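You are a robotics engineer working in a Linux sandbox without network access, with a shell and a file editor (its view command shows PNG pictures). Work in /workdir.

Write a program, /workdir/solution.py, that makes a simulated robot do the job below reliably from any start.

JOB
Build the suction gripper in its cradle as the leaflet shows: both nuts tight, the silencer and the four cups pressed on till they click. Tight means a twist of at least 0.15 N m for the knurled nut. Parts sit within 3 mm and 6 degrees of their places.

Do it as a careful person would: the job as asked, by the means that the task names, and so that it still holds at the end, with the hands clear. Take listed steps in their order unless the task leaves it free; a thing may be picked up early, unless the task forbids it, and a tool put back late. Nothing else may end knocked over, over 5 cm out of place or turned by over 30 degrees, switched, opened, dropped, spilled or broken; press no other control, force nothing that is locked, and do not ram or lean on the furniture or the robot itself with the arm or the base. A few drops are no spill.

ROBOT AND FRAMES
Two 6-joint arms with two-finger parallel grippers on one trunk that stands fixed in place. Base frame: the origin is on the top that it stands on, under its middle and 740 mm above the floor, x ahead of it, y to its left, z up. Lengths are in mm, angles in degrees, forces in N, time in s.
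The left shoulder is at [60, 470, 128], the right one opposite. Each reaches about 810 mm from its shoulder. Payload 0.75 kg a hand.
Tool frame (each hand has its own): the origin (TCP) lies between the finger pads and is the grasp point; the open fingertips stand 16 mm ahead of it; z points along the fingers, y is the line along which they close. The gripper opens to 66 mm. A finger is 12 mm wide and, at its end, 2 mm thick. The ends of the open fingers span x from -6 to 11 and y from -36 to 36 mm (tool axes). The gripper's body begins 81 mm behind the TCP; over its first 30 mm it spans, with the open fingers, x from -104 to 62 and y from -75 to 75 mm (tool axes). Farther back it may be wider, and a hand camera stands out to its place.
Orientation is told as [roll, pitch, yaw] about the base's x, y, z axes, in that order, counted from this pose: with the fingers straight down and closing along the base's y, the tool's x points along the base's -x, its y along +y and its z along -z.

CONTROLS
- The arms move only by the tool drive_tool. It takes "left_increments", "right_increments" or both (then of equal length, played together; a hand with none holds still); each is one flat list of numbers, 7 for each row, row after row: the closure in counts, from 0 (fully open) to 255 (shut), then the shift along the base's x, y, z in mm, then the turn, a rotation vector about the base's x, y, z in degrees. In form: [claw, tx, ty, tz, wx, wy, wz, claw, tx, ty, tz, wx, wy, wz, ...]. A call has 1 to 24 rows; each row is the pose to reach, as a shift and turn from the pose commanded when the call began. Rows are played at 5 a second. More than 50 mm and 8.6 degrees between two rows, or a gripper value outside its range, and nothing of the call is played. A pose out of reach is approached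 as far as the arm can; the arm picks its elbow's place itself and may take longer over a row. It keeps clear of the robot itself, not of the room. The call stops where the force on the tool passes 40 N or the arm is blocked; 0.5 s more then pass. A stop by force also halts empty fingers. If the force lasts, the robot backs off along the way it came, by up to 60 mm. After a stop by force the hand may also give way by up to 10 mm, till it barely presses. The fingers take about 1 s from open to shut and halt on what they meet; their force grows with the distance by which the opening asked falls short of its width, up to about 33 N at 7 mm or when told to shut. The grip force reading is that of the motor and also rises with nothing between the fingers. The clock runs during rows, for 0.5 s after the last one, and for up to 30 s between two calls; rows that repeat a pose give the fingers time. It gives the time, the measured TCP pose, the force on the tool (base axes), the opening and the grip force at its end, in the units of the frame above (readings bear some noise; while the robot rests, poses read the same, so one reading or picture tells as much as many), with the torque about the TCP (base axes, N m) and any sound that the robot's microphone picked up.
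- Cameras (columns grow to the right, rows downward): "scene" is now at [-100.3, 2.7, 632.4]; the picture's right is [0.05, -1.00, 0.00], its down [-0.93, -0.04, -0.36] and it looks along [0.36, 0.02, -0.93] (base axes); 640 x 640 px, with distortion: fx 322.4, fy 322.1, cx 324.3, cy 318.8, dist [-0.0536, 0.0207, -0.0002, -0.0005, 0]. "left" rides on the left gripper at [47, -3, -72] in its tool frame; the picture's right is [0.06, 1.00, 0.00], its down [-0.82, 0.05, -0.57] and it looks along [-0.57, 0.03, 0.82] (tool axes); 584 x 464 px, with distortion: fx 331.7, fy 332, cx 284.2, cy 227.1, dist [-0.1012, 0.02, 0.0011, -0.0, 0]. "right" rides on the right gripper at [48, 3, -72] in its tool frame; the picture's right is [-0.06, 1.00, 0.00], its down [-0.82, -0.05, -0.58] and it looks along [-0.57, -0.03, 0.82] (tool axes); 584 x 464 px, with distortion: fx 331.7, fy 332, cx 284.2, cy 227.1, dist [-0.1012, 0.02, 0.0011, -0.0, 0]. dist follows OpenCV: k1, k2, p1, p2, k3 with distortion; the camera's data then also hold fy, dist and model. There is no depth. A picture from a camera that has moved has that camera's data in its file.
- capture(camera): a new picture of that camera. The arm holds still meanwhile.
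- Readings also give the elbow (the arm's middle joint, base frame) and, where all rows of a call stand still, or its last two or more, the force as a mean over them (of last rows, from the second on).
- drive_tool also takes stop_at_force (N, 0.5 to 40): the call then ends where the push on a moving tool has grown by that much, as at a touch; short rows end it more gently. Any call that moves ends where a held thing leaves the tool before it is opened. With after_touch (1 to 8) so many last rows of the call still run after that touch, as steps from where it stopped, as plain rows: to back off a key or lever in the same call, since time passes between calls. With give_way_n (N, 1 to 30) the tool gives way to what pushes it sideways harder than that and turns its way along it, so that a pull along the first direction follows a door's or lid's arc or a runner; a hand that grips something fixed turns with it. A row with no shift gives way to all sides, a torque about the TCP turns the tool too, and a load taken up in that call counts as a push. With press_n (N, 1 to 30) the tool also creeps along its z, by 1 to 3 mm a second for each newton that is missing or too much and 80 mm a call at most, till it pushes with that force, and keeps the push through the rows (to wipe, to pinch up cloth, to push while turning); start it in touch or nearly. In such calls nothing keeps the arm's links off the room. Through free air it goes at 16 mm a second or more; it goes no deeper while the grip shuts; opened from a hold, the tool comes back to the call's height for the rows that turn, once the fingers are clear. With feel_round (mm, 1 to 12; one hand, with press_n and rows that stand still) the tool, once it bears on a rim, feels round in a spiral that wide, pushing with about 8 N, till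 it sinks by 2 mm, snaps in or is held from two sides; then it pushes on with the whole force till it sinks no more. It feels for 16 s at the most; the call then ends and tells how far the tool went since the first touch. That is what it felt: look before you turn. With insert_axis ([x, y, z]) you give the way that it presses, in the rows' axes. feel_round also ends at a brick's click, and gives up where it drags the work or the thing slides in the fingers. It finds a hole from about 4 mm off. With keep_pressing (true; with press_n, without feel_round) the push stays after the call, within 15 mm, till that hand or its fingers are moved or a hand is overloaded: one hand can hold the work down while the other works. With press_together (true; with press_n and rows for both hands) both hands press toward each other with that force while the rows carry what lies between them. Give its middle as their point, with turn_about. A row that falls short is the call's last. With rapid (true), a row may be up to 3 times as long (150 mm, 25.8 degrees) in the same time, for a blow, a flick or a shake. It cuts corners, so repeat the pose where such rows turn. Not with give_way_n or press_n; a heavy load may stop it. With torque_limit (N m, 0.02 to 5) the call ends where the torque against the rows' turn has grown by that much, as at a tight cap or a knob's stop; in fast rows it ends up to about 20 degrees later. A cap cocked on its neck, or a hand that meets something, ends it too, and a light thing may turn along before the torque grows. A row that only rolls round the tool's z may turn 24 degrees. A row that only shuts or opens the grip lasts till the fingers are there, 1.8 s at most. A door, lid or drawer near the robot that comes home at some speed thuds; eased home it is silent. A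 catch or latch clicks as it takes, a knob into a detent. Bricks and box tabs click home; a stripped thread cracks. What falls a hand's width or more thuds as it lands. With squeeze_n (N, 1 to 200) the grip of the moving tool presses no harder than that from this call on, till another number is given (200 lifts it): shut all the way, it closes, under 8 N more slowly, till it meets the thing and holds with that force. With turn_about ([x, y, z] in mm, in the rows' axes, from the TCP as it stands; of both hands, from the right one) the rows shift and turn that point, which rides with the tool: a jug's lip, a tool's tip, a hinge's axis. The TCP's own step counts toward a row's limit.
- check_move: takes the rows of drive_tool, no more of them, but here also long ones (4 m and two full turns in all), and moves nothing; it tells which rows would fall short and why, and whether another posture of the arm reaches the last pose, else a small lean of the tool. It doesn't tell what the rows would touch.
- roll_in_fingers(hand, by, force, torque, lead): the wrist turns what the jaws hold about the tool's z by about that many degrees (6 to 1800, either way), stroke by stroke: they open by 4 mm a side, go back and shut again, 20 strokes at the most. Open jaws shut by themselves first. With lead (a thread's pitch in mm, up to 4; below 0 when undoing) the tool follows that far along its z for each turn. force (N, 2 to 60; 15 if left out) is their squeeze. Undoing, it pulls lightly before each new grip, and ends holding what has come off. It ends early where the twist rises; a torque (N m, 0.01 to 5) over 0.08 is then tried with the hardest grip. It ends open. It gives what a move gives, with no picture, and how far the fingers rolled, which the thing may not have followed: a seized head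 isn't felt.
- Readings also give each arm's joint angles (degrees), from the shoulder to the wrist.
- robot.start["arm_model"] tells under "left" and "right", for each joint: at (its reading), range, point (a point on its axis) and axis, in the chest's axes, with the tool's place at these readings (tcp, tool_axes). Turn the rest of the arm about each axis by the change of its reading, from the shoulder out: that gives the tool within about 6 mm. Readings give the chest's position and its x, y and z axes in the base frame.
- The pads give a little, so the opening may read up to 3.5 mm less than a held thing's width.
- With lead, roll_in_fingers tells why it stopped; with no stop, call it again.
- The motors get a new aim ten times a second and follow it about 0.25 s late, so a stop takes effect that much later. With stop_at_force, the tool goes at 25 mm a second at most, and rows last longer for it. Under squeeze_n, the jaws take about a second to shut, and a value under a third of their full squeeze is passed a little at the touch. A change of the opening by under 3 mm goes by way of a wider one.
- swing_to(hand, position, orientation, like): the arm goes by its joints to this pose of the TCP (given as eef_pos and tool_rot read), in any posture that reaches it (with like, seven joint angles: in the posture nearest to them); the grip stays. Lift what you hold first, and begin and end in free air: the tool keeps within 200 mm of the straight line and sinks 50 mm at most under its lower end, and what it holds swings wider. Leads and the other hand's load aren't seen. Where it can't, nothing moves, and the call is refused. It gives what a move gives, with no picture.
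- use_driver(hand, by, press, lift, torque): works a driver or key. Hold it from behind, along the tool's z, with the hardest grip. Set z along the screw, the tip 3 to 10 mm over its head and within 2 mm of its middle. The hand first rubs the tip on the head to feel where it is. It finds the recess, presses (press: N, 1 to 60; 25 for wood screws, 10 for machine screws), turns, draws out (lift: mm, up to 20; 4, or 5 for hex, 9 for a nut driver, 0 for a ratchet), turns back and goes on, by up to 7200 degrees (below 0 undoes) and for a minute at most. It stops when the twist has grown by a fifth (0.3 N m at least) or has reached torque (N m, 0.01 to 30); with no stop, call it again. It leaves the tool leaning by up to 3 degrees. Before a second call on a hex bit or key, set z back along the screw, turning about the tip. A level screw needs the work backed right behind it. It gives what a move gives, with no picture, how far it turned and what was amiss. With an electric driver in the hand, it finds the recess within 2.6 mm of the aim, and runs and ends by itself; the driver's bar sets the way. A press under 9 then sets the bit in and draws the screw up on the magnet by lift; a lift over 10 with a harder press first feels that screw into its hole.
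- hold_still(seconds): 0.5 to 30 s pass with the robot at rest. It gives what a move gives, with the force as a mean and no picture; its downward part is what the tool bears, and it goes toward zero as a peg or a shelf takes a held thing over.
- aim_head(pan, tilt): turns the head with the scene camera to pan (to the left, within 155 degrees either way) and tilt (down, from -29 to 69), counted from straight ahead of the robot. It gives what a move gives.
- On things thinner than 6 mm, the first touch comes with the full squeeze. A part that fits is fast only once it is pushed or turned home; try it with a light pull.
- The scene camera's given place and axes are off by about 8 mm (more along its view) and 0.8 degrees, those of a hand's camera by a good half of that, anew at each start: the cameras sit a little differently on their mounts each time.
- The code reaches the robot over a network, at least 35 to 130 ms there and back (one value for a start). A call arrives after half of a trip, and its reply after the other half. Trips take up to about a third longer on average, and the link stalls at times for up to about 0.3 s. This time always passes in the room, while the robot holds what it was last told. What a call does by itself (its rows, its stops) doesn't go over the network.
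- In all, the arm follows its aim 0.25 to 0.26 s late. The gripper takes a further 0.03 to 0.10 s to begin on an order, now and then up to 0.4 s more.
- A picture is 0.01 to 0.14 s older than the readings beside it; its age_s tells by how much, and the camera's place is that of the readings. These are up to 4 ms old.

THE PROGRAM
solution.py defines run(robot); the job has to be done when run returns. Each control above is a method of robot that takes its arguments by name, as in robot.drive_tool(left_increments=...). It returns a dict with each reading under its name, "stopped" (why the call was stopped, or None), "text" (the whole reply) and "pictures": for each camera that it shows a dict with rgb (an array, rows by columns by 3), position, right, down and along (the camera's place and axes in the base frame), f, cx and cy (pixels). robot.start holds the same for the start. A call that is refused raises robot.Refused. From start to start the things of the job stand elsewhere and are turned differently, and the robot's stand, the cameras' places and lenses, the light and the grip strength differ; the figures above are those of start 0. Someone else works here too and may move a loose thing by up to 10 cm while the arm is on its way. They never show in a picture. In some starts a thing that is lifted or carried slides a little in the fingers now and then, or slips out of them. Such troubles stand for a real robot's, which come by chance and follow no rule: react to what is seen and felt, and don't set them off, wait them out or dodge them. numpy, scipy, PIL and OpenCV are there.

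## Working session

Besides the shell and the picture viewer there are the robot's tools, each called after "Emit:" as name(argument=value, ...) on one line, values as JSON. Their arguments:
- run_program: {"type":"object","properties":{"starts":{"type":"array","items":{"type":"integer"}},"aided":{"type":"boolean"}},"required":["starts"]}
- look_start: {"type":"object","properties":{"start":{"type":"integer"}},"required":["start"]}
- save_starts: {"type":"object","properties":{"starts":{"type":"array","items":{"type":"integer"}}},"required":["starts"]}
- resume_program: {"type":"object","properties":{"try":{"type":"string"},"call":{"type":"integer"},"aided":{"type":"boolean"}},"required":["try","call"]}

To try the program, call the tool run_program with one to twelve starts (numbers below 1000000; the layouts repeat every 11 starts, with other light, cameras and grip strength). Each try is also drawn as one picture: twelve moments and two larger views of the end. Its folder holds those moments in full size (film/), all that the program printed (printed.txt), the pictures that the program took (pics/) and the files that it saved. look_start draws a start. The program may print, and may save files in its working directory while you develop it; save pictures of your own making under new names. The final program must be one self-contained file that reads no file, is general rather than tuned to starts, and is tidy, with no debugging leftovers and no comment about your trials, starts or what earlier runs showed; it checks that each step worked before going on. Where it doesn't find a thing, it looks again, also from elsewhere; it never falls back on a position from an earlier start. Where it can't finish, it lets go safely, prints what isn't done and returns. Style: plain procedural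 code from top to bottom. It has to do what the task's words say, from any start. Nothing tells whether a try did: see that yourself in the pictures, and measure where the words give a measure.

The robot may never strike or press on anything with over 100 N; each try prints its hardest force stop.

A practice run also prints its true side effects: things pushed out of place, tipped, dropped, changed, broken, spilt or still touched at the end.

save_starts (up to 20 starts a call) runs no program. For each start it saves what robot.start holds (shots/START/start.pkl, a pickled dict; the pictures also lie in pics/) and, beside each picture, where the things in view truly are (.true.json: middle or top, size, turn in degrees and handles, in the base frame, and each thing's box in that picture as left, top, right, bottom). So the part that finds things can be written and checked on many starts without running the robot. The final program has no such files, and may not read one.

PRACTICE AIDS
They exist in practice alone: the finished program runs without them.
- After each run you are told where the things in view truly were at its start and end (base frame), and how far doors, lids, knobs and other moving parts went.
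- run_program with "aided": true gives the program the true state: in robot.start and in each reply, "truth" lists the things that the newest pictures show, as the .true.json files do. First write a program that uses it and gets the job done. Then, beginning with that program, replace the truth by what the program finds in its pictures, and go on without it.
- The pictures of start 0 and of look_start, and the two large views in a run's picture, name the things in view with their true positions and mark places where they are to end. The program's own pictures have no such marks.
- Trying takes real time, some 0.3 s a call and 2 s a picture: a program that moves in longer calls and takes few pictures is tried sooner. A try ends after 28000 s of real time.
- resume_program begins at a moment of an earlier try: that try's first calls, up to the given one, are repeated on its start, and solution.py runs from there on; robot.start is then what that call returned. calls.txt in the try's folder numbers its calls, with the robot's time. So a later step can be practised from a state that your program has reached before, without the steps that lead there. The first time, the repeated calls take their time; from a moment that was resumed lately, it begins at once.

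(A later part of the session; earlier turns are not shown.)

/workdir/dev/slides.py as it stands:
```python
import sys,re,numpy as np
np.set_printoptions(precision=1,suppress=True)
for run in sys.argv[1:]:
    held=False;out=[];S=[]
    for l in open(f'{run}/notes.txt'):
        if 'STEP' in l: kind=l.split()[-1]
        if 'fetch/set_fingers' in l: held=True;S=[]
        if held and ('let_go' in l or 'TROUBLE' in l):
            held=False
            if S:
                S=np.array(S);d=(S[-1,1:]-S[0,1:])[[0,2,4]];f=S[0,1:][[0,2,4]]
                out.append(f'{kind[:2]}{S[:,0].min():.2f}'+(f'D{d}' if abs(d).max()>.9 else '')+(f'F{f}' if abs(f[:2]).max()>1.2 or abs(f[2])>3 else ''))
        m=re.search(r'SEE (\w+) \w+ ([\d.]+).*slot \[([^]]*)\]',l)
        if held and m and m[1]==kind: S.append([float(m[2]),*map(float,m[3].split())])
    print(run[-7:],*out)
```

Emit:
run_program(starts=[22,23,24,25,26,27,28,29,30,31,32], aided=true)

```text
start 22: the program ran to its end; ended at 1102 s after 662 calls; force stops 0; side effects: none; picture: runs/018_start22/film.png
truly, at the start (base frame, mm): gripper body middle [256.0, -176.0, 27.0], turned 102.0 degrees; retaining plate middle [143.0, -211.0, 19.0], turned 94.0 degrees; cup stem middle [266.0, 143.0, 30.0], turned 116.0 degrees; cup stem middle [246.0, 184.0, 30.0], turned 116.0 degrees; cup stem middle [227.0, 224.0, 30.0], turned 116.0 degrees; cup stem middle [208.0, 265.0, 30.0], turned 116.0 degrees; suction cup middle [143.0, 191.0, 20.0], turned 93.0 degrees; suction cup middle [141.0, 239.0, 20.0], turned 93.0 degrees; suction cup middle [138.0, 287.0, 20.0], turned 93.0 degrees; suction cup middle [135.0, 334.0, 20.0], turned 93.0 degrees; knurled nut middle [-15.0, 96.0, 10.0],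 turned 123.0 degrees; knurled nut middle [22.0, 206.0, 10.0], turned 111.0 degrees; exhaust silencer middle [7.0, 263.0, 15.0], turned 98.0 degrees; stem holder middle [237.0, 204.0, 8.0], turned 116.0 degrees; cup holder middle [139.0, 263.0, 7.0], turned 93.0 degrees
truly, at the end (base frame, mm): gripper body middle [115.0, 0.0, 39.0], turned 90.0 degrees; retaining plate middle [115.0, 1.0, 55.0], turned 89.0 degrees; cup stem middle [97.0, -68.0, 66.0], turned 78.0 degrees; cup stem middle [133.0, 68.0, 66.0], turned 88.0 degrees; cup stem middle [98.0, 69.0, 66.0], turned 84.0 degrees; suction cup middle [132.0, -68.0, 94.0], turned 100.0 degrees; suction cup middle [97.0, -68.0, 94.0], turned 62.0 degrees; suction cup middle [133.0, 68.0, 94.0], turned 3.0 degrees; suction cup middle [98.0, 69.0, 94.0], turned 129.0 degrees; knurled nut middle [115.0, -30.0, 68.0], turned 45.0 degrees; knurled nut middle [115.0, 30.0, 68.0], turned 133.0 degrees; exhaust silencer middle [115.0, 0.0, 74.0], turned 120.0 degrees; stem holder middle [236.0, 206.0, 8.0], turned 116.0 degrees; cup holder middle [139.0, 263.0, 7.0], turned 93.0 degrees; plate rest middle [143.0, -212.0, 8.0], turned -176.0 degrees
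[176] stem did not go home
[662] DONE
calls 662 robot s 1102.0 real s 1772

start 23: the program ran to its end; ended at 1097 s after 613 calls; force stops 0; side effects: none; picture: runs/018_start23/film.png
truly, at the start (base frame, mm): gripper body middle [56.0, 191.0, 27.0], turned -111.0 degrees; retaining plate middle [201.0, 228.0, 19.0], turned -82.0 degrees; cup stem middle [-17.0, -136.0, 30.0], turned -73.0 degrees; cup stem middle [-4.0, -179.0, 30.0], turned -73.0 degrees; cup stem middle [9.0, -222.0, 30.0], turned -73.0 degrees; cup stem middle [23.0, -265.0, 30.0], turned -73.0 degrees; suction cup middle [141.0, -156.0, 20.0], turned -94.0 degrees; suction cup middle [137.0, -204.0, 20.0], turned -94.0 degrees; suction cup middle [134.0, -252.0, 20.0], turned -94.0 degrees; suction cup middle [131.0, -300.0, 20.0], turned -94.0 degrees; knurled nut middle [170.0, -96.0, 10.0], turned -93.0 degrees; knurled nut middle [236.0, -92.0, 10.0], turned -75.0 degrees; exhaust silencer middle [74.0, -205.0, 15.0], turned -87.0 degrees; black antistatic tote middle [500.0, 480.0, 28.0], turned -92.0 degrees; plate rest middle [201.0, 228.0, 8.0], turned 8.0 degrees; price list book middle [500.0, -370.0, 8.0], turned -96.0 degrees
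truly, at the end (base frame, mm): gripper body middle [135.0, 50.0, 39.0], turned -90.0 degrees; retaining plate middle [135.0, 49.0, 55.0], turned -90.0 degrees; cup stem middle [153.0, 117.0, 66.0], turned -108.0 degrees; cup stem middle [118.0, 118.0, 66.0], turned -14.0 degrees; cup stem middle [152.0, -19.0, 66.0], turned -95.0 degrees; suction cup middle [153.0, 117.0, 94.0], turned -58.0 degrees; suction cup middle [118.0, 118.0, 94.0], turned -53.0 degrees; suction cup middle [152.0, -19.0, 94.0], turned -12.0 degrees; suction cup middle [117.0, -18.0, 94.0], turned -61.0 degrees; knurled nut middle [135.0, 20.0, 68.0], turned 125.0 degrees; knurled nut middle [135.0, 80.0, 68.0], turned -32.0 degrees; exhaust silencer middle [135.0, 50.0, 74.0], turned -88.0 degrees; black antistatic tote middle [500.0, 480.0, 28.0], turned -92.0 degrees; price list book middle [500.0, -370.0, 8.0], turned -96.0 degrees; plate rest middle [201.0, 228.0, 8.0], turned 8.0 degrees; cup holder middle [135.0, -228.0, 7.0], turned -93.0 degrees
[448] TROUBLE silencer the silencer is not held as it should be
[613] DONE
calls 613 robot s 1097.2 real s 1752

start 24: the program ran to its end; ended at 1089 s after 669 calls; force stops 0; side effects: none; picture: runs/018_start24/film.png
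truly, at the start (base frame, mm): gripper body middle [235.0, -185.0, 27.0], turned 74.0 degrees; retaining plate middle [-1.0, -172.0, 19.0], turned 73.0 degrees; cup stem middle [207.0, 196.0, 30.0], turned 82.0 degrees; cup stem middle [214.0, 241.0, 30.0], turned 82.0 degrees; cup stem middle [220.0, 285.0, 30.0], turned 82.0 degrees; cup stem middle [226.0, 330.0, 30.0], turned 82.0 degrees; suction cup middle [110.0, 205.0, 20.0], turned 85.0 degrees; suction cup middle [114.0, 252.0, 20.0], turned 85.0 degrees; suction cup middle [118.0, 300.0, 20.0], turned 85.0 degrees; suction cup middle [123.0, 348.0, 20.0], turned 85.0 degrees; knurled nut middle [28.0, 131.0, 10.0], turned 102.0 degrees; knurled nut middle [-67.0, 175.0, 10.0], turned 52.0 degrees; exhaust silencer middle [8.0, 240.0, 15.0], turned 77.0 degrees; stem holder middle [217.0, 263.0, 8.0], turned 82.0 degrees; cup holder middle [116.0, 276.0, 7.0], turned 85.0 degrees
truly, at the end (base frame, mm): gripper body middle [115.0, 0.0, 39.0], turned 90.0 degrees; retaining plate middle [115.0, 1.0, 55.0], turned 89.0 degrees; cup stem middle [132.0, -68.0, 66.0], turned 85.0 degrees; cup stem middle [97.0, -67.0, 66.0], turned 13.0 degrees; cup stem middle [133.0, 68.0, 66.0], turned 50.0 degrees; suction cup middle [132.0, -68.0, 94.0], turned 49.0 degrees; suction cup middle [97.0, -67.0, 94.0], turned 58.0 degrees; suction cup middle [133.0, 68.0, 94.0], turned 89.0 degrees; suction cup middle [98.0, 69.0, 94.0], turned 136.0 degrees; knurled nut middle [115.0, -30.0, 68.0], turned 54.0 degrees; knurled nut middle [115.0, 30.0, 68.0], turned -29.0 degrees; exhaust silencer middle [115.0, 0.0, 74.0], turned 96.0 degrees; stem holder middle [214.0, 267.0, 8.0], turned 82.0 degrees; cup holder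 middle [116.0, 282.0, 7.0], turned 85.0 degrees
[669] DONE
calls 669 robot s 1088.9 real s 1851

start 25: the program ran to its end; ended at 951 s after 544 calls; force stops 0; side effects: sg silencer is still touched; picture: runs/018_start25/film.png
truly, at the start (base frame, mm): gripper body middle [71.0, 280.0, 27.0], turned -85.0 degrees; retaining plate middle [152.0, 256.0, 19.0], turned -96.0 degrees; cup stem middle [41.0, -160.0, 30.0], turned -117.0 degrees; cup stem middle [20.0, -200.0, 30.0], turned -117.0 degrees; cup stem middle [0.0, -240.0, 30.0], turned -117.0 degrees; cup stem middle [-21.0, -280.0, 30.0], turned -117.0 degrees; suction cup middle [119.0, -150.0, 20.0], turned -90.0 degrees; suction cup middle [119.0, -198.0, 20.0], turned -90.0 degrees; suction cup middle [120.0, -246.0, 20.0], turned -90.0 degrees; suction cup middle [120.0, -294.0, 20.0], turned -90.0 degrees; knurled nut middle [184.0, -126.0, 10.0], turned -94.0 degrees; knurled nut middle [101.0, -98.0, 10.0], turned -82.0 degrees; exhaust silencer middle [231.0, -284.0, 15.0], turned -113.0 degrees; black antistatic tote middle [500.0, 480.0, 28.0], turned -92.0 degrees; price list book middle [500.0, -370.0, 8.0], turned -96.0 degrees; black antistatic tote middle [500.0, -740.0, 28.0], turned -86.0 degrees
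truly, at the end (base frame, mm): gripper body middle [135.0, 50.0, 39.0], turned -90.0 degrees; retaining plate middle [135.0, 50.0, 55.0], turned -90.0 degrees; cup stem middle [153.0, 118.0, 66.0], turned -169.0 degrees; cup stem middle [118.0, 118.0, 66.0], turned -174.0 degrees; cup stem middle [152.0, -18.0, 66.0], turned -146.0 degrees; cup stem middle [117.0, -18.0, 66.0], turned -148.0 degrees; suction cup middle [119.0, -150.0, 20.0], turned -90.0 degrees; suction cup middle [119.0, -198.0, 20.0], turned -90.0 degrees; suction cup middle [120.0, -246.0, 20.0], turned -90.0 degrees; suction cup middle [120.0, -294.0, 20.0], turned -90.0 degrees; knurled nut middle [135.0, 20.0, 68.0], turned -123.0 degrees; knurled nut middle [135.0, 80.0, 68.0], turned -113.0 degrees; exhaust silencer middle [134.0, 49.0, 85.0], turned -76.0 degrees; plate rest middle [152.0, 256.0, 8.0], turned -6.0 degrees; leaflet middle [383.0, -5.0, 133.0], turned -70.0 degrees; black antistatic tote middle [500.0, 480.0, 28.0], turned -92.0 degrees
[295] TROUBLE nut the nut is not held as it should be
[520] TROUBLE silencer the silencer is not held as it should be
[529] TROUBLE silencer the silencer is not held as it should be
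[544] TROUBLE silencer the silencer is not held as it should be
calls 544 robot s 950.5 real s 1621

start 26: the program ran to its end; ended at 1675 s after 1047 calls; force stops 0; side effects: sg cup3 is still touched; picture: runs/018_start26/film.png
truly, at the start (base frame, mm): gripper body middle [12.0, 159.0, 27.0], turned -64.0 degrees; retaining plate middle [189.0, 214.0, 19.0], turned -94.0 degrees; cup stem middle [31.0, -178.0, 30.0], turned -84.0 degrees; cup stem middle [36.0, -222.0, 30.0], turned -84.0 degrees; cup stem middle [41.0, -267.0, 30.0], turned -84.0 degrees; cup stem middle [45.0, -312.0, 30.0], turned -84.0 degrees; suction cup middle [127.0, -219.0, 20.0], turned -91.0 degrees; suction cup middle [127.0, -267.0, 20.0], turned -91.0 degrees; suction cup middle [126.0, -315.0, 20.0], turned -91.0 degrees; suction cup middle [125.0, -363.0, 20.0], turned -91.0 degrees; knurled nut middle [207.0, -212.0, 10.0], turned -88.0 degrees; knurled nut middle [310.0, -284.0, 10.0], turned -61.0 degrees; exhaust silencer middle [240.0, -340.0, 15.0], turned -63.0 degrees; price list book middle [500.0, -470.0, 8.0], turned -96.0 degrees; black antistatic tote middle [500.0, 380.0, 28.0], turned -92.0 degrees; cup holder middle [126.0, -291.0, 7.0], turned -91.0 degrees
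truly, at the end (base frame, mm): gripper body middle [135.0, -50.0, 39.0], turned -90.0 degrees; retaining plate middle [135.0, -51.0, 55.0], turned -90.0 degrees; cup stem middle [118.0, 82.0, 6.0], turned 160.0 degrees; cup stem middle [152.0, -119.0, 66.0], turned -104.0 degrees; cup stem middle [117.0, -118.0, 66.0], turned -100.0 degrees; suction cup middle [153.0, 17.0, 94.0], turned -43.0 degrees; suction cup middle [152.0, -119.0, 94.0], turned -26.0 degrees; suction cup middle [117.0, -118.0, 94.0], turned -78.0 degrees; suction cup middle [118.0, 20.0, 130.0], turned -156.0 degrees; knurled nut middle [135.0, -80.0, 68.0], turned -90.0 degrees; knurled nut middle [135.0, -20.0, 68.0], turned -96.0 degrees; exhaust silencer middle [135.0, -50.0, 74.0], turned -18.0 degrees; plate rest middle [189.0, 214.0, 8.0], turned -4.0 degrees; leaflet middle [399.0, -9.0, 133.0], turned -72.0 degrees; black antistatic tote middle [500.0, 380.0, 28.0], turned -92.0 degrees; stem holder middle [39.0, -245.0, 8.0], turned -84.0 degrees
[610] cup did not go home
[636] cup did not go home
[658] cup did not go home
[661] TROUBLE cup the cup does not go home
[741] cup did not go home
[765] cup did not go home
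[789] cup did not go home
[792] TROUBLE cup the cup does not go home
[906] cup did not go home
[930] cup did not go home
[953] cup did not go home
[956] TROUBLE cup the cup does not go home
[986] cup did not go home
[1017] cup did not go home
[1044] cup did not go home
[1047] TROUBLE cup the cup does not go home
calls 1047 robot s 1674.8 real s 2490

start 27: the program ran to its end; ended at 1144 s after 657 calls; force stops 0; side effects: none; picture: runs/018_start27/film.png
truly, at the start (base frame, mm): gripper body middle [203.0, -218.0, 27.0], turned 86.0 degrees; retaining plate middle [28.0, -165.0, 19.0], turned 94.0 degrees; cup stem middle [245.0, 33.0, 30.0], turned 96.0 degrees; cup stem middle [240.0, 77.0, 30.0], turned 96.0 degrees; cup stem middle [236.0, 122.0, 30.0], turned 96.0 degrees; cup stem middle [231.0, 167.0, 30.0], turned 96.0 degrees; suction cup middle [110.0, 100.0, 20.0], turned 89.0 degrees; suction cup middle [111.0, 148.0, 20.0], turned 89.0 degrees; suction cup middle [112.0, 196.0, 20.0], turned 89.0 degrees; suction cup middle [113.0, 244.0, 20.0], turned 89.0 degrees; knurled nut middle [-41.0, 130.0, 10.0], turned 119.0 degrees; knurled nut middle [11.0, 219.0, 10.0], turned 120.0 degrees; exhaust silencer middle [171.0, 127.0, 15.0], turned 122.0 degrees; stem holder middle [238.0, 100.0, 8.0], turned 96.0 degrees; cup holder middle [112.0, 172.0, 7.0], turned 89.0 degrees; plate rest middle [28.0, -165.0, 8.0], turned -176.0 degrees
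truly, at the end (base frame, mm): gripper body middle [115.0, -50.0, 39.0], turned 90.0 degrees; retaining plate middle [115.0, -51.0, 55.0], turned 90.0 degrees; cup stem middle [133.0, 18.0, 66.0], turned 78.0 degrees; cup stem middle [98.0, 18.0, 66.0], turned 121.0 degrees; suction cup middle [132.0, -118.0, 94.0], turned 105.0 degrees; suction cup middle [97.0, -118.0, 94.0], turned 55.0 degrees; suction cup middle [133.0, 18.0, 94.0], turned 15.0 degrees; suction cup middle [98.0, 18.0, 94.0], turned 68.0 degrees; knurled nut middle [115.0, -80.0, 68.0], turned 122.0 degrees; knurled nut middle [115.0, -20.0, 68.0], turned 105.0 degrees; exhaust silencer middle [115.0, -50.0, 74.0], turned 112.0 degrees; cup holder middle [111.0, 176.0, 7.0], turned 90.0 degrees; stem holder middle [236.0, 108.0, 8.0], turned 96.0 degrees
[490] TROUBLE silencer the silencer is not held as it should be
[497] TROUBLE silencer the silencer is not held as it should be
[657] DONE
calls 657 robot s 1144.4 real s 1862

start 28: the program ran to its end; ended at 1194 s after 718 calls; force stops 0; side effects: none; picture: runs/018_start28/film.png
truly, at the start (base frame, mm): gripper body middle [175.0, -203.0, 27.0], turned 97.0 degrees; retaining plate middle [22.0, -158.0, 19.0], turned 95.0 degrees; cup stem middle [257.0, 114.0, 30.0], turned 110.0 degrees; cup stem middle [241.0, 156.0, 30.0], turned 110.0 degrees; cup stem middle [226.0, 198.0, 30.0], turned 110.0 degrees; cup stem middle [210.0, 241.0, 30.0], turned 110.0 degrees; suction cup middle [121.0, 185.0, 20.0], turned 94.0 degrees; suction cup middle [117.0, 233.0, 20.0], turned 94.0 degrees; suction cup middle [114.0, 281.0, 20.0], turned 94.0 degrees; suction cup middle [110.0, 329.0, 20.0], turned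 94.0 degrees; knurled nut middle [103.0, 136.0, 10.0], turned 81.0 degrees; knurled nut middle [-4.0, 201.0, 10.0], turned 87.0 degrees; exhaust silencer middle [60.0, 195.0, 15.0], turned 84.0 degrees; cup holder middle [116.0, 257.0, 7.0], turned 94.0 degrees; stem holder middle [234.0, 177.0, 8.0], turned 110.0 degrees
truly, at the end (base frame, mm): gripper body middle [115.0, 0.0, 39.0], turned 90.0 degrees; retaining plate middle [115.0, 0.0, 55.0], turned 90.0 degrees; cup stem middle [97.0, -68.0, 66.0], turned 75.0 degrees; cup stem middle [133.0, 68.0, 66.0], turned 89.0 degrees; cup stem middle [98.0, 68.0, 66.0], turned 82.0 degrees; suction cup middle [132.0, -68.0, 94.0], turned 106.0 degrees; suction cup middle [97.0, -68.0, 94.0], turned 55.0 degrees; suction cup middle [133.0, 68.0, 94.0], turned 44.0 degrees; suction cup middle [98.0, 68.0, 94.0], turned 140.0 degrees; knurled nut middle [115.0, -30.0, 68.0], turned 136.0 degrees; knurled nut middle [115.0, 30.0, 68.0], turned 86.0 degrees; exhaust silencer middle [115.0, 0.0, 74.0], turned 91.0 degrees; cup holder middle [116.0, 258.0, 7.0], turned 95.0 degrees; stem holder middle [232.0, 181.0, 8.0], turned 110.0 degrees
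[249] stem did not go home
[718] DONE
calls 718 robot s 1193.5 real s 1893

start 29: the program ran to its end; ended at 1194 s after 693 calls; force stops 0; side effects: none; picture: runs/018_start29/film.png
truly, at the start (base frame, mm): gripper body middle [19.0, 223.0, 27.0], turned -67.0 degrees; retaining plate middle [146.0, 290.0, 19.0], turned -76.0 degrees; cup stem middle [1.0, -149.0, 30.0], turned -72.0 degrees; cup stem middle [15.0, -192.0, 30.0], turned -72.0 degrees; cup stem middle [29.0, -235.0, 30.0], turned -72.0 degrees; cup stem middle [43.0, -277.0, 30.0], turned -72.0 degrees; suction cup middle [132.0, -136.0, 20.0], turned -95.0 degrees; suction cup middle [128.0, -184.0, 20.0], turned -95.0 degrees; suction cup middle [124.0, -232.0, 20.0], turned -95.0 degrees; suction cup middle [119.0, -280.0, 20.0], turned -95.0 degrees; knurled nut middle [208.0, -145.0, 10.0], turned -62.0 degrees; knurled nut middle [205.0, -193.0, 10.0], turned -83.0 degrees; exhaust silencer middle [227.0, -292.0, 15.0], turned -69.0 degrees; black antistatic tote middle [500.0, 480.0, 28.0], turned -92.0 degrees; price list book middle [500.0, -370.0, 8.0], turned -96.0 degrees; plate rest middle [146.0, 290.0, 8.0], turned 14.0 degrees
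truly, at the end (base frame, mm): gripper body middle [135.0, 50.0, 39.0], turned -90.0 degrees; retaining plate middle [134.0, 49.0, 55.0], turned -90.0 degrees; cup stem middle [152.0, 118.0, 66.0], turned -15.0 degrees; cup stem middle [117.0, 118.0, 66.0], turned -11.0 degrees; cup stem middle [152.0, -18.0, 66.0], turned -91.0 degrees; cup stem middle [117.0, -19.0, 66.0], turned -83.0 degrees; suction cup middle [152.0, 118.0, 94.0], turned -137.0 degrees; suction cup middle [117.0, 118.0, 94.0], turned -58.0 degrees; suction cup middle [152.0, -18.0, 94.0], turned -17.0 degrees; suction cup middle [117.0, -19.0, 94.0], turned -71.0 degrees; knurled nut middle [135.0, 80.0, 68.0], turned -63.0 degrees; knurled nut middle [135.0, 20.0, 68.0], turned 130.0 degrees; exhaust silencer middle [135.0, 50.0, 74.0], turned -33.0 degrees; black antistatic tote middle [500.0, 480.0, 28.0], turned -92.0 degrees; price list book middle [500.0, -370.0, 8.0], turned -96.0 degrees; plate rest middle [146.0, 290.0, 8.0], turned 14.0 degrees
[693] DONE
calls 693 robot s 1193.9 real s 1892

start 30: the program ran to its end; ended at 1111 s after 616 calls; force stops 0; side effects: none; picture: runs/018_start30/film.png
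truly, at the start (base frame, mm): gripper body middle [46.0, 241.0, 27.0], turned -93.0 degrees; retaining plate middle [188.0, 322.0, 19.0], turned -95.0 degrees; cup stem middle [43.0, -165.0, 30.0], turned -110.0 degrees; cup stem middle [27.0, -208.0, 30.0], turned -110.0 degrees; cup stem middle [12.0, -250.0, 30.0], turned -110.0 degrees; cup stem middle [-3.0, -292.0, 30.0], turned -110.0 degrees; suction cup middle [108.0, -134.0, 20.0], turned -85.0 degrees; suction cup middle [112.0, -182.0, 20.0], turned -85.0 degrees; suction cup middle [116.0, -230.0, 20.0], turned -85.0 degrees; suction cup middle [120.0, -278.0, 20.0], turned -85.0 degrees; knurled nut middle [230.0, -53.0, 10.0], turned -115.0 degrees; knurled nut middle [176.0, -191.0, 10.0], turned -99.0 degrees; exhaust silencer middle [293.0, -175.0, 15.0], turned -126.0 degrees; black antistatic tote middle [500.0, 480.0, 28.0], turned -92.0 degrees; price list book middle [500.0, -370.0, 8.0], turned -96.0 degrees; plate rest middle [188.0, 322.0, 8.0], turned -5.0 degrees
truly, at the end (base frame, mm): gripper body middle [135.0, 50.0, 39.0], turned -90.0 degrees; retaining plate middle [134.0, 49.0, 55.0], turned -90.0 degrees; cup stem middle [152.0, 117.0, 66.0], turned -121.0 degrees; cup stem middle [117.0, 117.0, 66.0], turned -90.0 degrees; cup stem middle [152.0, -19.0, 66.0], turned -132.0 degrees; suction cup middle [152.0, 117.0, 94.0], turned -55.0 degrees; suction cup middle [117.0, 117.0, 94.0], turned -49.0 degrees; suction cup middle [152.0, -19.0, 94.0], turned -23.0 degrees; suction cup middle [117.0, -19.0, 94.0], turned -75.0 degrees; knurled nut middle [135.0, 80.0, 68.0], turned -152.0 degrees; knurled nut middle [135.0, 20.0, 68.0], turned -105.0 degrees; exhaust silencer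 middle [135.0, 50.0, 74.0], turned -80.0 degrees; black antistatic tote middle [500.0, 480.0, 28.0], turned -92.0 degrees; price list book middle [500.0, -370.0, 8.0], turned -96.0 degrees; plate rest middle [188.0, 322.0, 8.0], turned -5.0 degrees; black antistatic tote middle [500.0, -740.0, 28.0], turned -86.0 degrees
[616] DONE
calls 616 robot s 1111.4 real s 1727

start 31: the program ran to its end; ended at 1077 s after 646 calls; force stops 0; side effects: none; picture: runs/018_start31/film.png
truly, at the start (base frame, mm): gripper body middle [209.0, -189.0, 27.0], turned 92.0 degrees; retaining plate middle [91.0, -249.0, 19.0], turned 113.0 degrees; cup stem middle [256.0, 186.0, 30.0], turned 92.0 degrees; cup stem middle [254.0, 231.0, 30.0], turned 92.0 degrees; cup stem middle [253.0, 276.0, 30.0], turned 92.0 degrees; cup stem middle [252.0, 321.0, 30.0], turned 92.0 degrees; suction cup middle [114.0, 200.0, 20.0], turned 80.0 degrees; suction cup middle [122.0, 247.0, 20.0], turned 80.0 degrees; suction cup middle [131.0, 294.0, 20.0], turned 80.0 degrees; suction cup middle [139.0, 342.0, 20.0], turned 80.0 degrees; knurled nut middle [63.0, 140.0, 10.0], turned 124.0 degrees; knurled nut middle [-7.0, 112.0, 10.0], turned 76.0 degrees; exhaust silencer middle [26.0, 247.0, 15.0], turned 59.0 degrees; stem holder middle [254.0, 254.0, 8.0], turned 92.0 degrees; cup holder middle [127.0, 271.0, 7.0], turned 80.0 degrees; plate rest middle [91.0, -249.0, 8.0], turned -157.0 degrees
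truly, at the end (base frame, mm): gripper body middle [115.0, 0.0, 39.0], turned 90.0 degrees; retaining plate middle [115.0, 1.0, 55.0], turned 90.0 degrees; cup stem middle [133.0, 68.0, 66.0], turned 56.0 degrees; cup stem middle [98.0, 68.0, 66.0], turned 42.0 degrees; suction cup middle [132.0, -68.0, 94.0], turned 46.0 degrees; suction cup middle [97.0, -67.0, 94.0], turned -81.0 degrees; suction cup middle [133.0, 68.0, 94.0], turned 5.0 degrees; suction cup middle [98.0, 68.0, 94.0], turned 112.0 degrees; knurled nut middle [115.0, 30.0, 68.0], turned -23.0 degrees; knurled nut middle [115.0, -30.0, 68.0], turned 27.0 degrees; exhaust silencer middle [115.0, 0.0, 74.0], turned 75.0 degrees; stem holder middle [252.0, 256.0, 8.0], turned 92.0 degrees; cup holder middle [127.0, 270.0, 7.0], turned 80.0 degrees; plate rest middle [91.0, -249.0, 8.0], turned -157.0 degrees
[646] DONE
calls 646 robot s 1076.8 real s 1762

start 32: the program ran to its end; ended at 1058 s after 645 calls; force stops 0; side effects: none; picture: runs/018_start32/film.png
truly, at the start (base frame, mm): gripper body middle [56.0, 256.0, 27.0], turned -64.0 degrees; retaining plate middle [171.0, 297.0, 19.0], turned -86.0 degrees; cup stem middle [51.0, -101.0, 30.0], turned -95.0 degrees; cup stem middle [47.0, -145.0, 30.0], turned -95.0 degrees; cup stem middle [44.0, -190.0, 30.0], turned -95.0 degrees; cup stem middle [40.0, -235.0, 30.0], turned -95.0 degrees; suction cup middle [116.0, -162.0, 20.0], turned -82.0 degrees; suction cup middle [122.0, -210.0, 20.0], turned -82.0 degrees; suction cup middle [129.0, -257.0, 20.0], turned -82.0 degrees; suction cup middle [135.0, -305.0, 20.0], turned -82.0 degrees; knurled nut middle [151.0, -104.0, 10.0], turned -91.0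 degrees; knurled nut middle [225.0, -213.0, 10.0], turned -87.0 degrees; exhaust silencer middle [241.0, -275.0, 15.0], turned -63.0 degrees; black antistatic tote middle [500.0, 480.0, 28.0], turned -92.0 degrees; price list book middle [500.0, -370.0, 8.0], turned -96.0 degrees; plate rest middle [171.0, 297.0, 8.0], turned 4.0 degrees
truly, at the end (base frame, mm): gripper body middle [135.0, 50.0, 39.0], turned -90.0 degrees; retaining plate middle [135.0, 50.0, 61.0], turned -90.0 degrees; cup stem middle [153.0, 118.0, 66.0], turned -79.0 degrees; cup stem middle [118.0, 118.0, 66.0], turned -101.0 degrees; cup stem middle [155.0, -1.0, 57.0], turned 173.0 degrees; cup stem middle [117.0, -18.0, 66.0], turned -101.0 degrees; suction cup middle [116.0, -162.0, 20.0], turned -82.0 degrees; suction cup middle [122.0, -210.0, 20.0], turned -82.0 degrees; suction cup middle [129.0, -257.0, 20.0], turned -82.0 degrees; suction cup middle [135.0, -305.0, 20.0], turned -82.0 degrees; knurled nut middle [135.0, 80.0, 72.0], turned -24.0 degrees; knurled nut middle [118.0, 32.0, 76.0], turned 84.0 degrees; exhaust silencer middle [241.0, -275.0, 15.0], turned -63.0 degrees; leaflet middle [349.0, 42.0, 133.0], turned -98.0 degrees; stem holder middle [45.0, -174.0, 8.0], turned -94.0 degrees; cup holder middle [126.0, -234.0, 7.0], turned -82.0 degrees
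[242] NOT SEEN SEATED plate
[395] NOT SEEN SEATED nut
[437] nut did not go home
[464] nut did not go home
[491] nut did not go home
[494] TROUBLE nut the nut does not go home
[500] TROUBLE nut the nut is not held as it should be
[517] nut did not go home
[531] nut did not go home
[546] nut did not go home
[549] TROUBLE nut the nut does not go home
[569] nut did not go home
[645] TROUBLE nut the fingers missed the nut on its stud
calls 645 robot s 1057.6 real s 1672
```

```bash
cd /workdir; python3 dev/slides.py runs/018_start*; grep -h CAUGHT runs/018*/notes.txt | awk '{print $3}' | tr '\n' ' '
```

```text
start22 bo0.93 st0.66D[ 2.6 -1.8  5. ] st0.64D[ 2.8 -1.9  5.1] st0.63D[ 2.1 -0.3 15.7] st0.62 pl0.64 nu0.65 nu0.57 si0.63 cu0.72 cu0.65 cu0.83 cu0.67
start23 bo0.95 st0.62 st0.65 st0.68 st0.71 pl0.65 nu0.64 nu0.55 si0.33 cu0.77 cu0.67 cu0.87 cu0.70
start24 bo0.95 st0.67 st0.71D[ 2.4 -1.6  4.8] st0.59 st0.61 pl0.66 nu0.63 nu0.58 si0.60 cu0.78 cu0.64 cu0.82 cu0.70
start25 bo0.95 st0.72D[ 1.8 -1.3  3.8] st0.74D[ 1.6 -1.2  3. ] st0.68 st0.64 pl0.73 nu0.39 nu0.60 si0.37D[ 0.5 -1.2 -3.4]F[0.4 1.5 0.7]
start26 bo0.88D[ 0.1  0.2 -1.3] st0.53 st0.57D[ -4.2  -9.3 -18.4] st0.61 st0.59 pl0.74 nu0.60 nu0.57 si0.47 cu0.86 cu0.66 cu0.67 cu0.83
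start27 bo0.97 st0.67 st0.75 st0.67 st0.64 pl0.70 nu0.67 nu0.54 si0.26 cu0.78 cu0.72 cu0.84D[0.1 1.2 0.2] cu0.72
start28 bo0.96 st0.66D[ 2.1 -1.4  3.9] st0.68D[ 3.2 -2.1  5. ] st0.69 st0.65D[0.  0.3 1. ] pl0.73 nu0.62 nu0.57 si0.66 cu0.78 cu0.66 cu0.83 cu0.70
start29 bo0.95 st0.72D[ 2.7 -1.7  4.6] st0.66D[ 3.  -2.   4.7] st0.76 st0.75 pl0.62 nu0.66 nu0.62 si0.52D[ 1.5 -1.4 -4.9] cu0.79 cu0.71 cu0.86 cu0.76
start30 bo0.95 st0.70D[ 1.2 -0.8  1.5] st0.53 st0.65 st0.60 pl0.70 nu0.70 nu0.60 si0.42F[ 1.2  0.2 -3.8] cu0.76 cu0.67 cu0.87 cu0.69
start31 bo0.96 st0.62 st0.57 st0.58 st0.63 pl0.67 nu0.65 nu0.58D[-0.1  0.   1.8] si0.64 cu0.81 cu0.80 cu0.85 cu0.68
start32 bo0.90D[ 0.  -6.2  0.2] st0.50D[ 3.1 -2.3  4.5] st0.59 st0.71D[ 0.4 -1.9  1.2]F[ -3.4 -13.5 -20. ] st0.56 pl0.65 nu0.62 nu0.43D[-1.2  1.2  7.3]
0.14 0.11 -0.0 0.31 0.13 0.0 -0.14 0.18 -0.02 0.02 0.07 -0.0 0.01 0.0 0.16 0.19 -0.07 -0.02 0.01 0.0 0.1 0.77 0.78 0.75 0.92 0.91 0.91 1.13 0.99 0.7 0.82 0.66 0.84 0.4 
```

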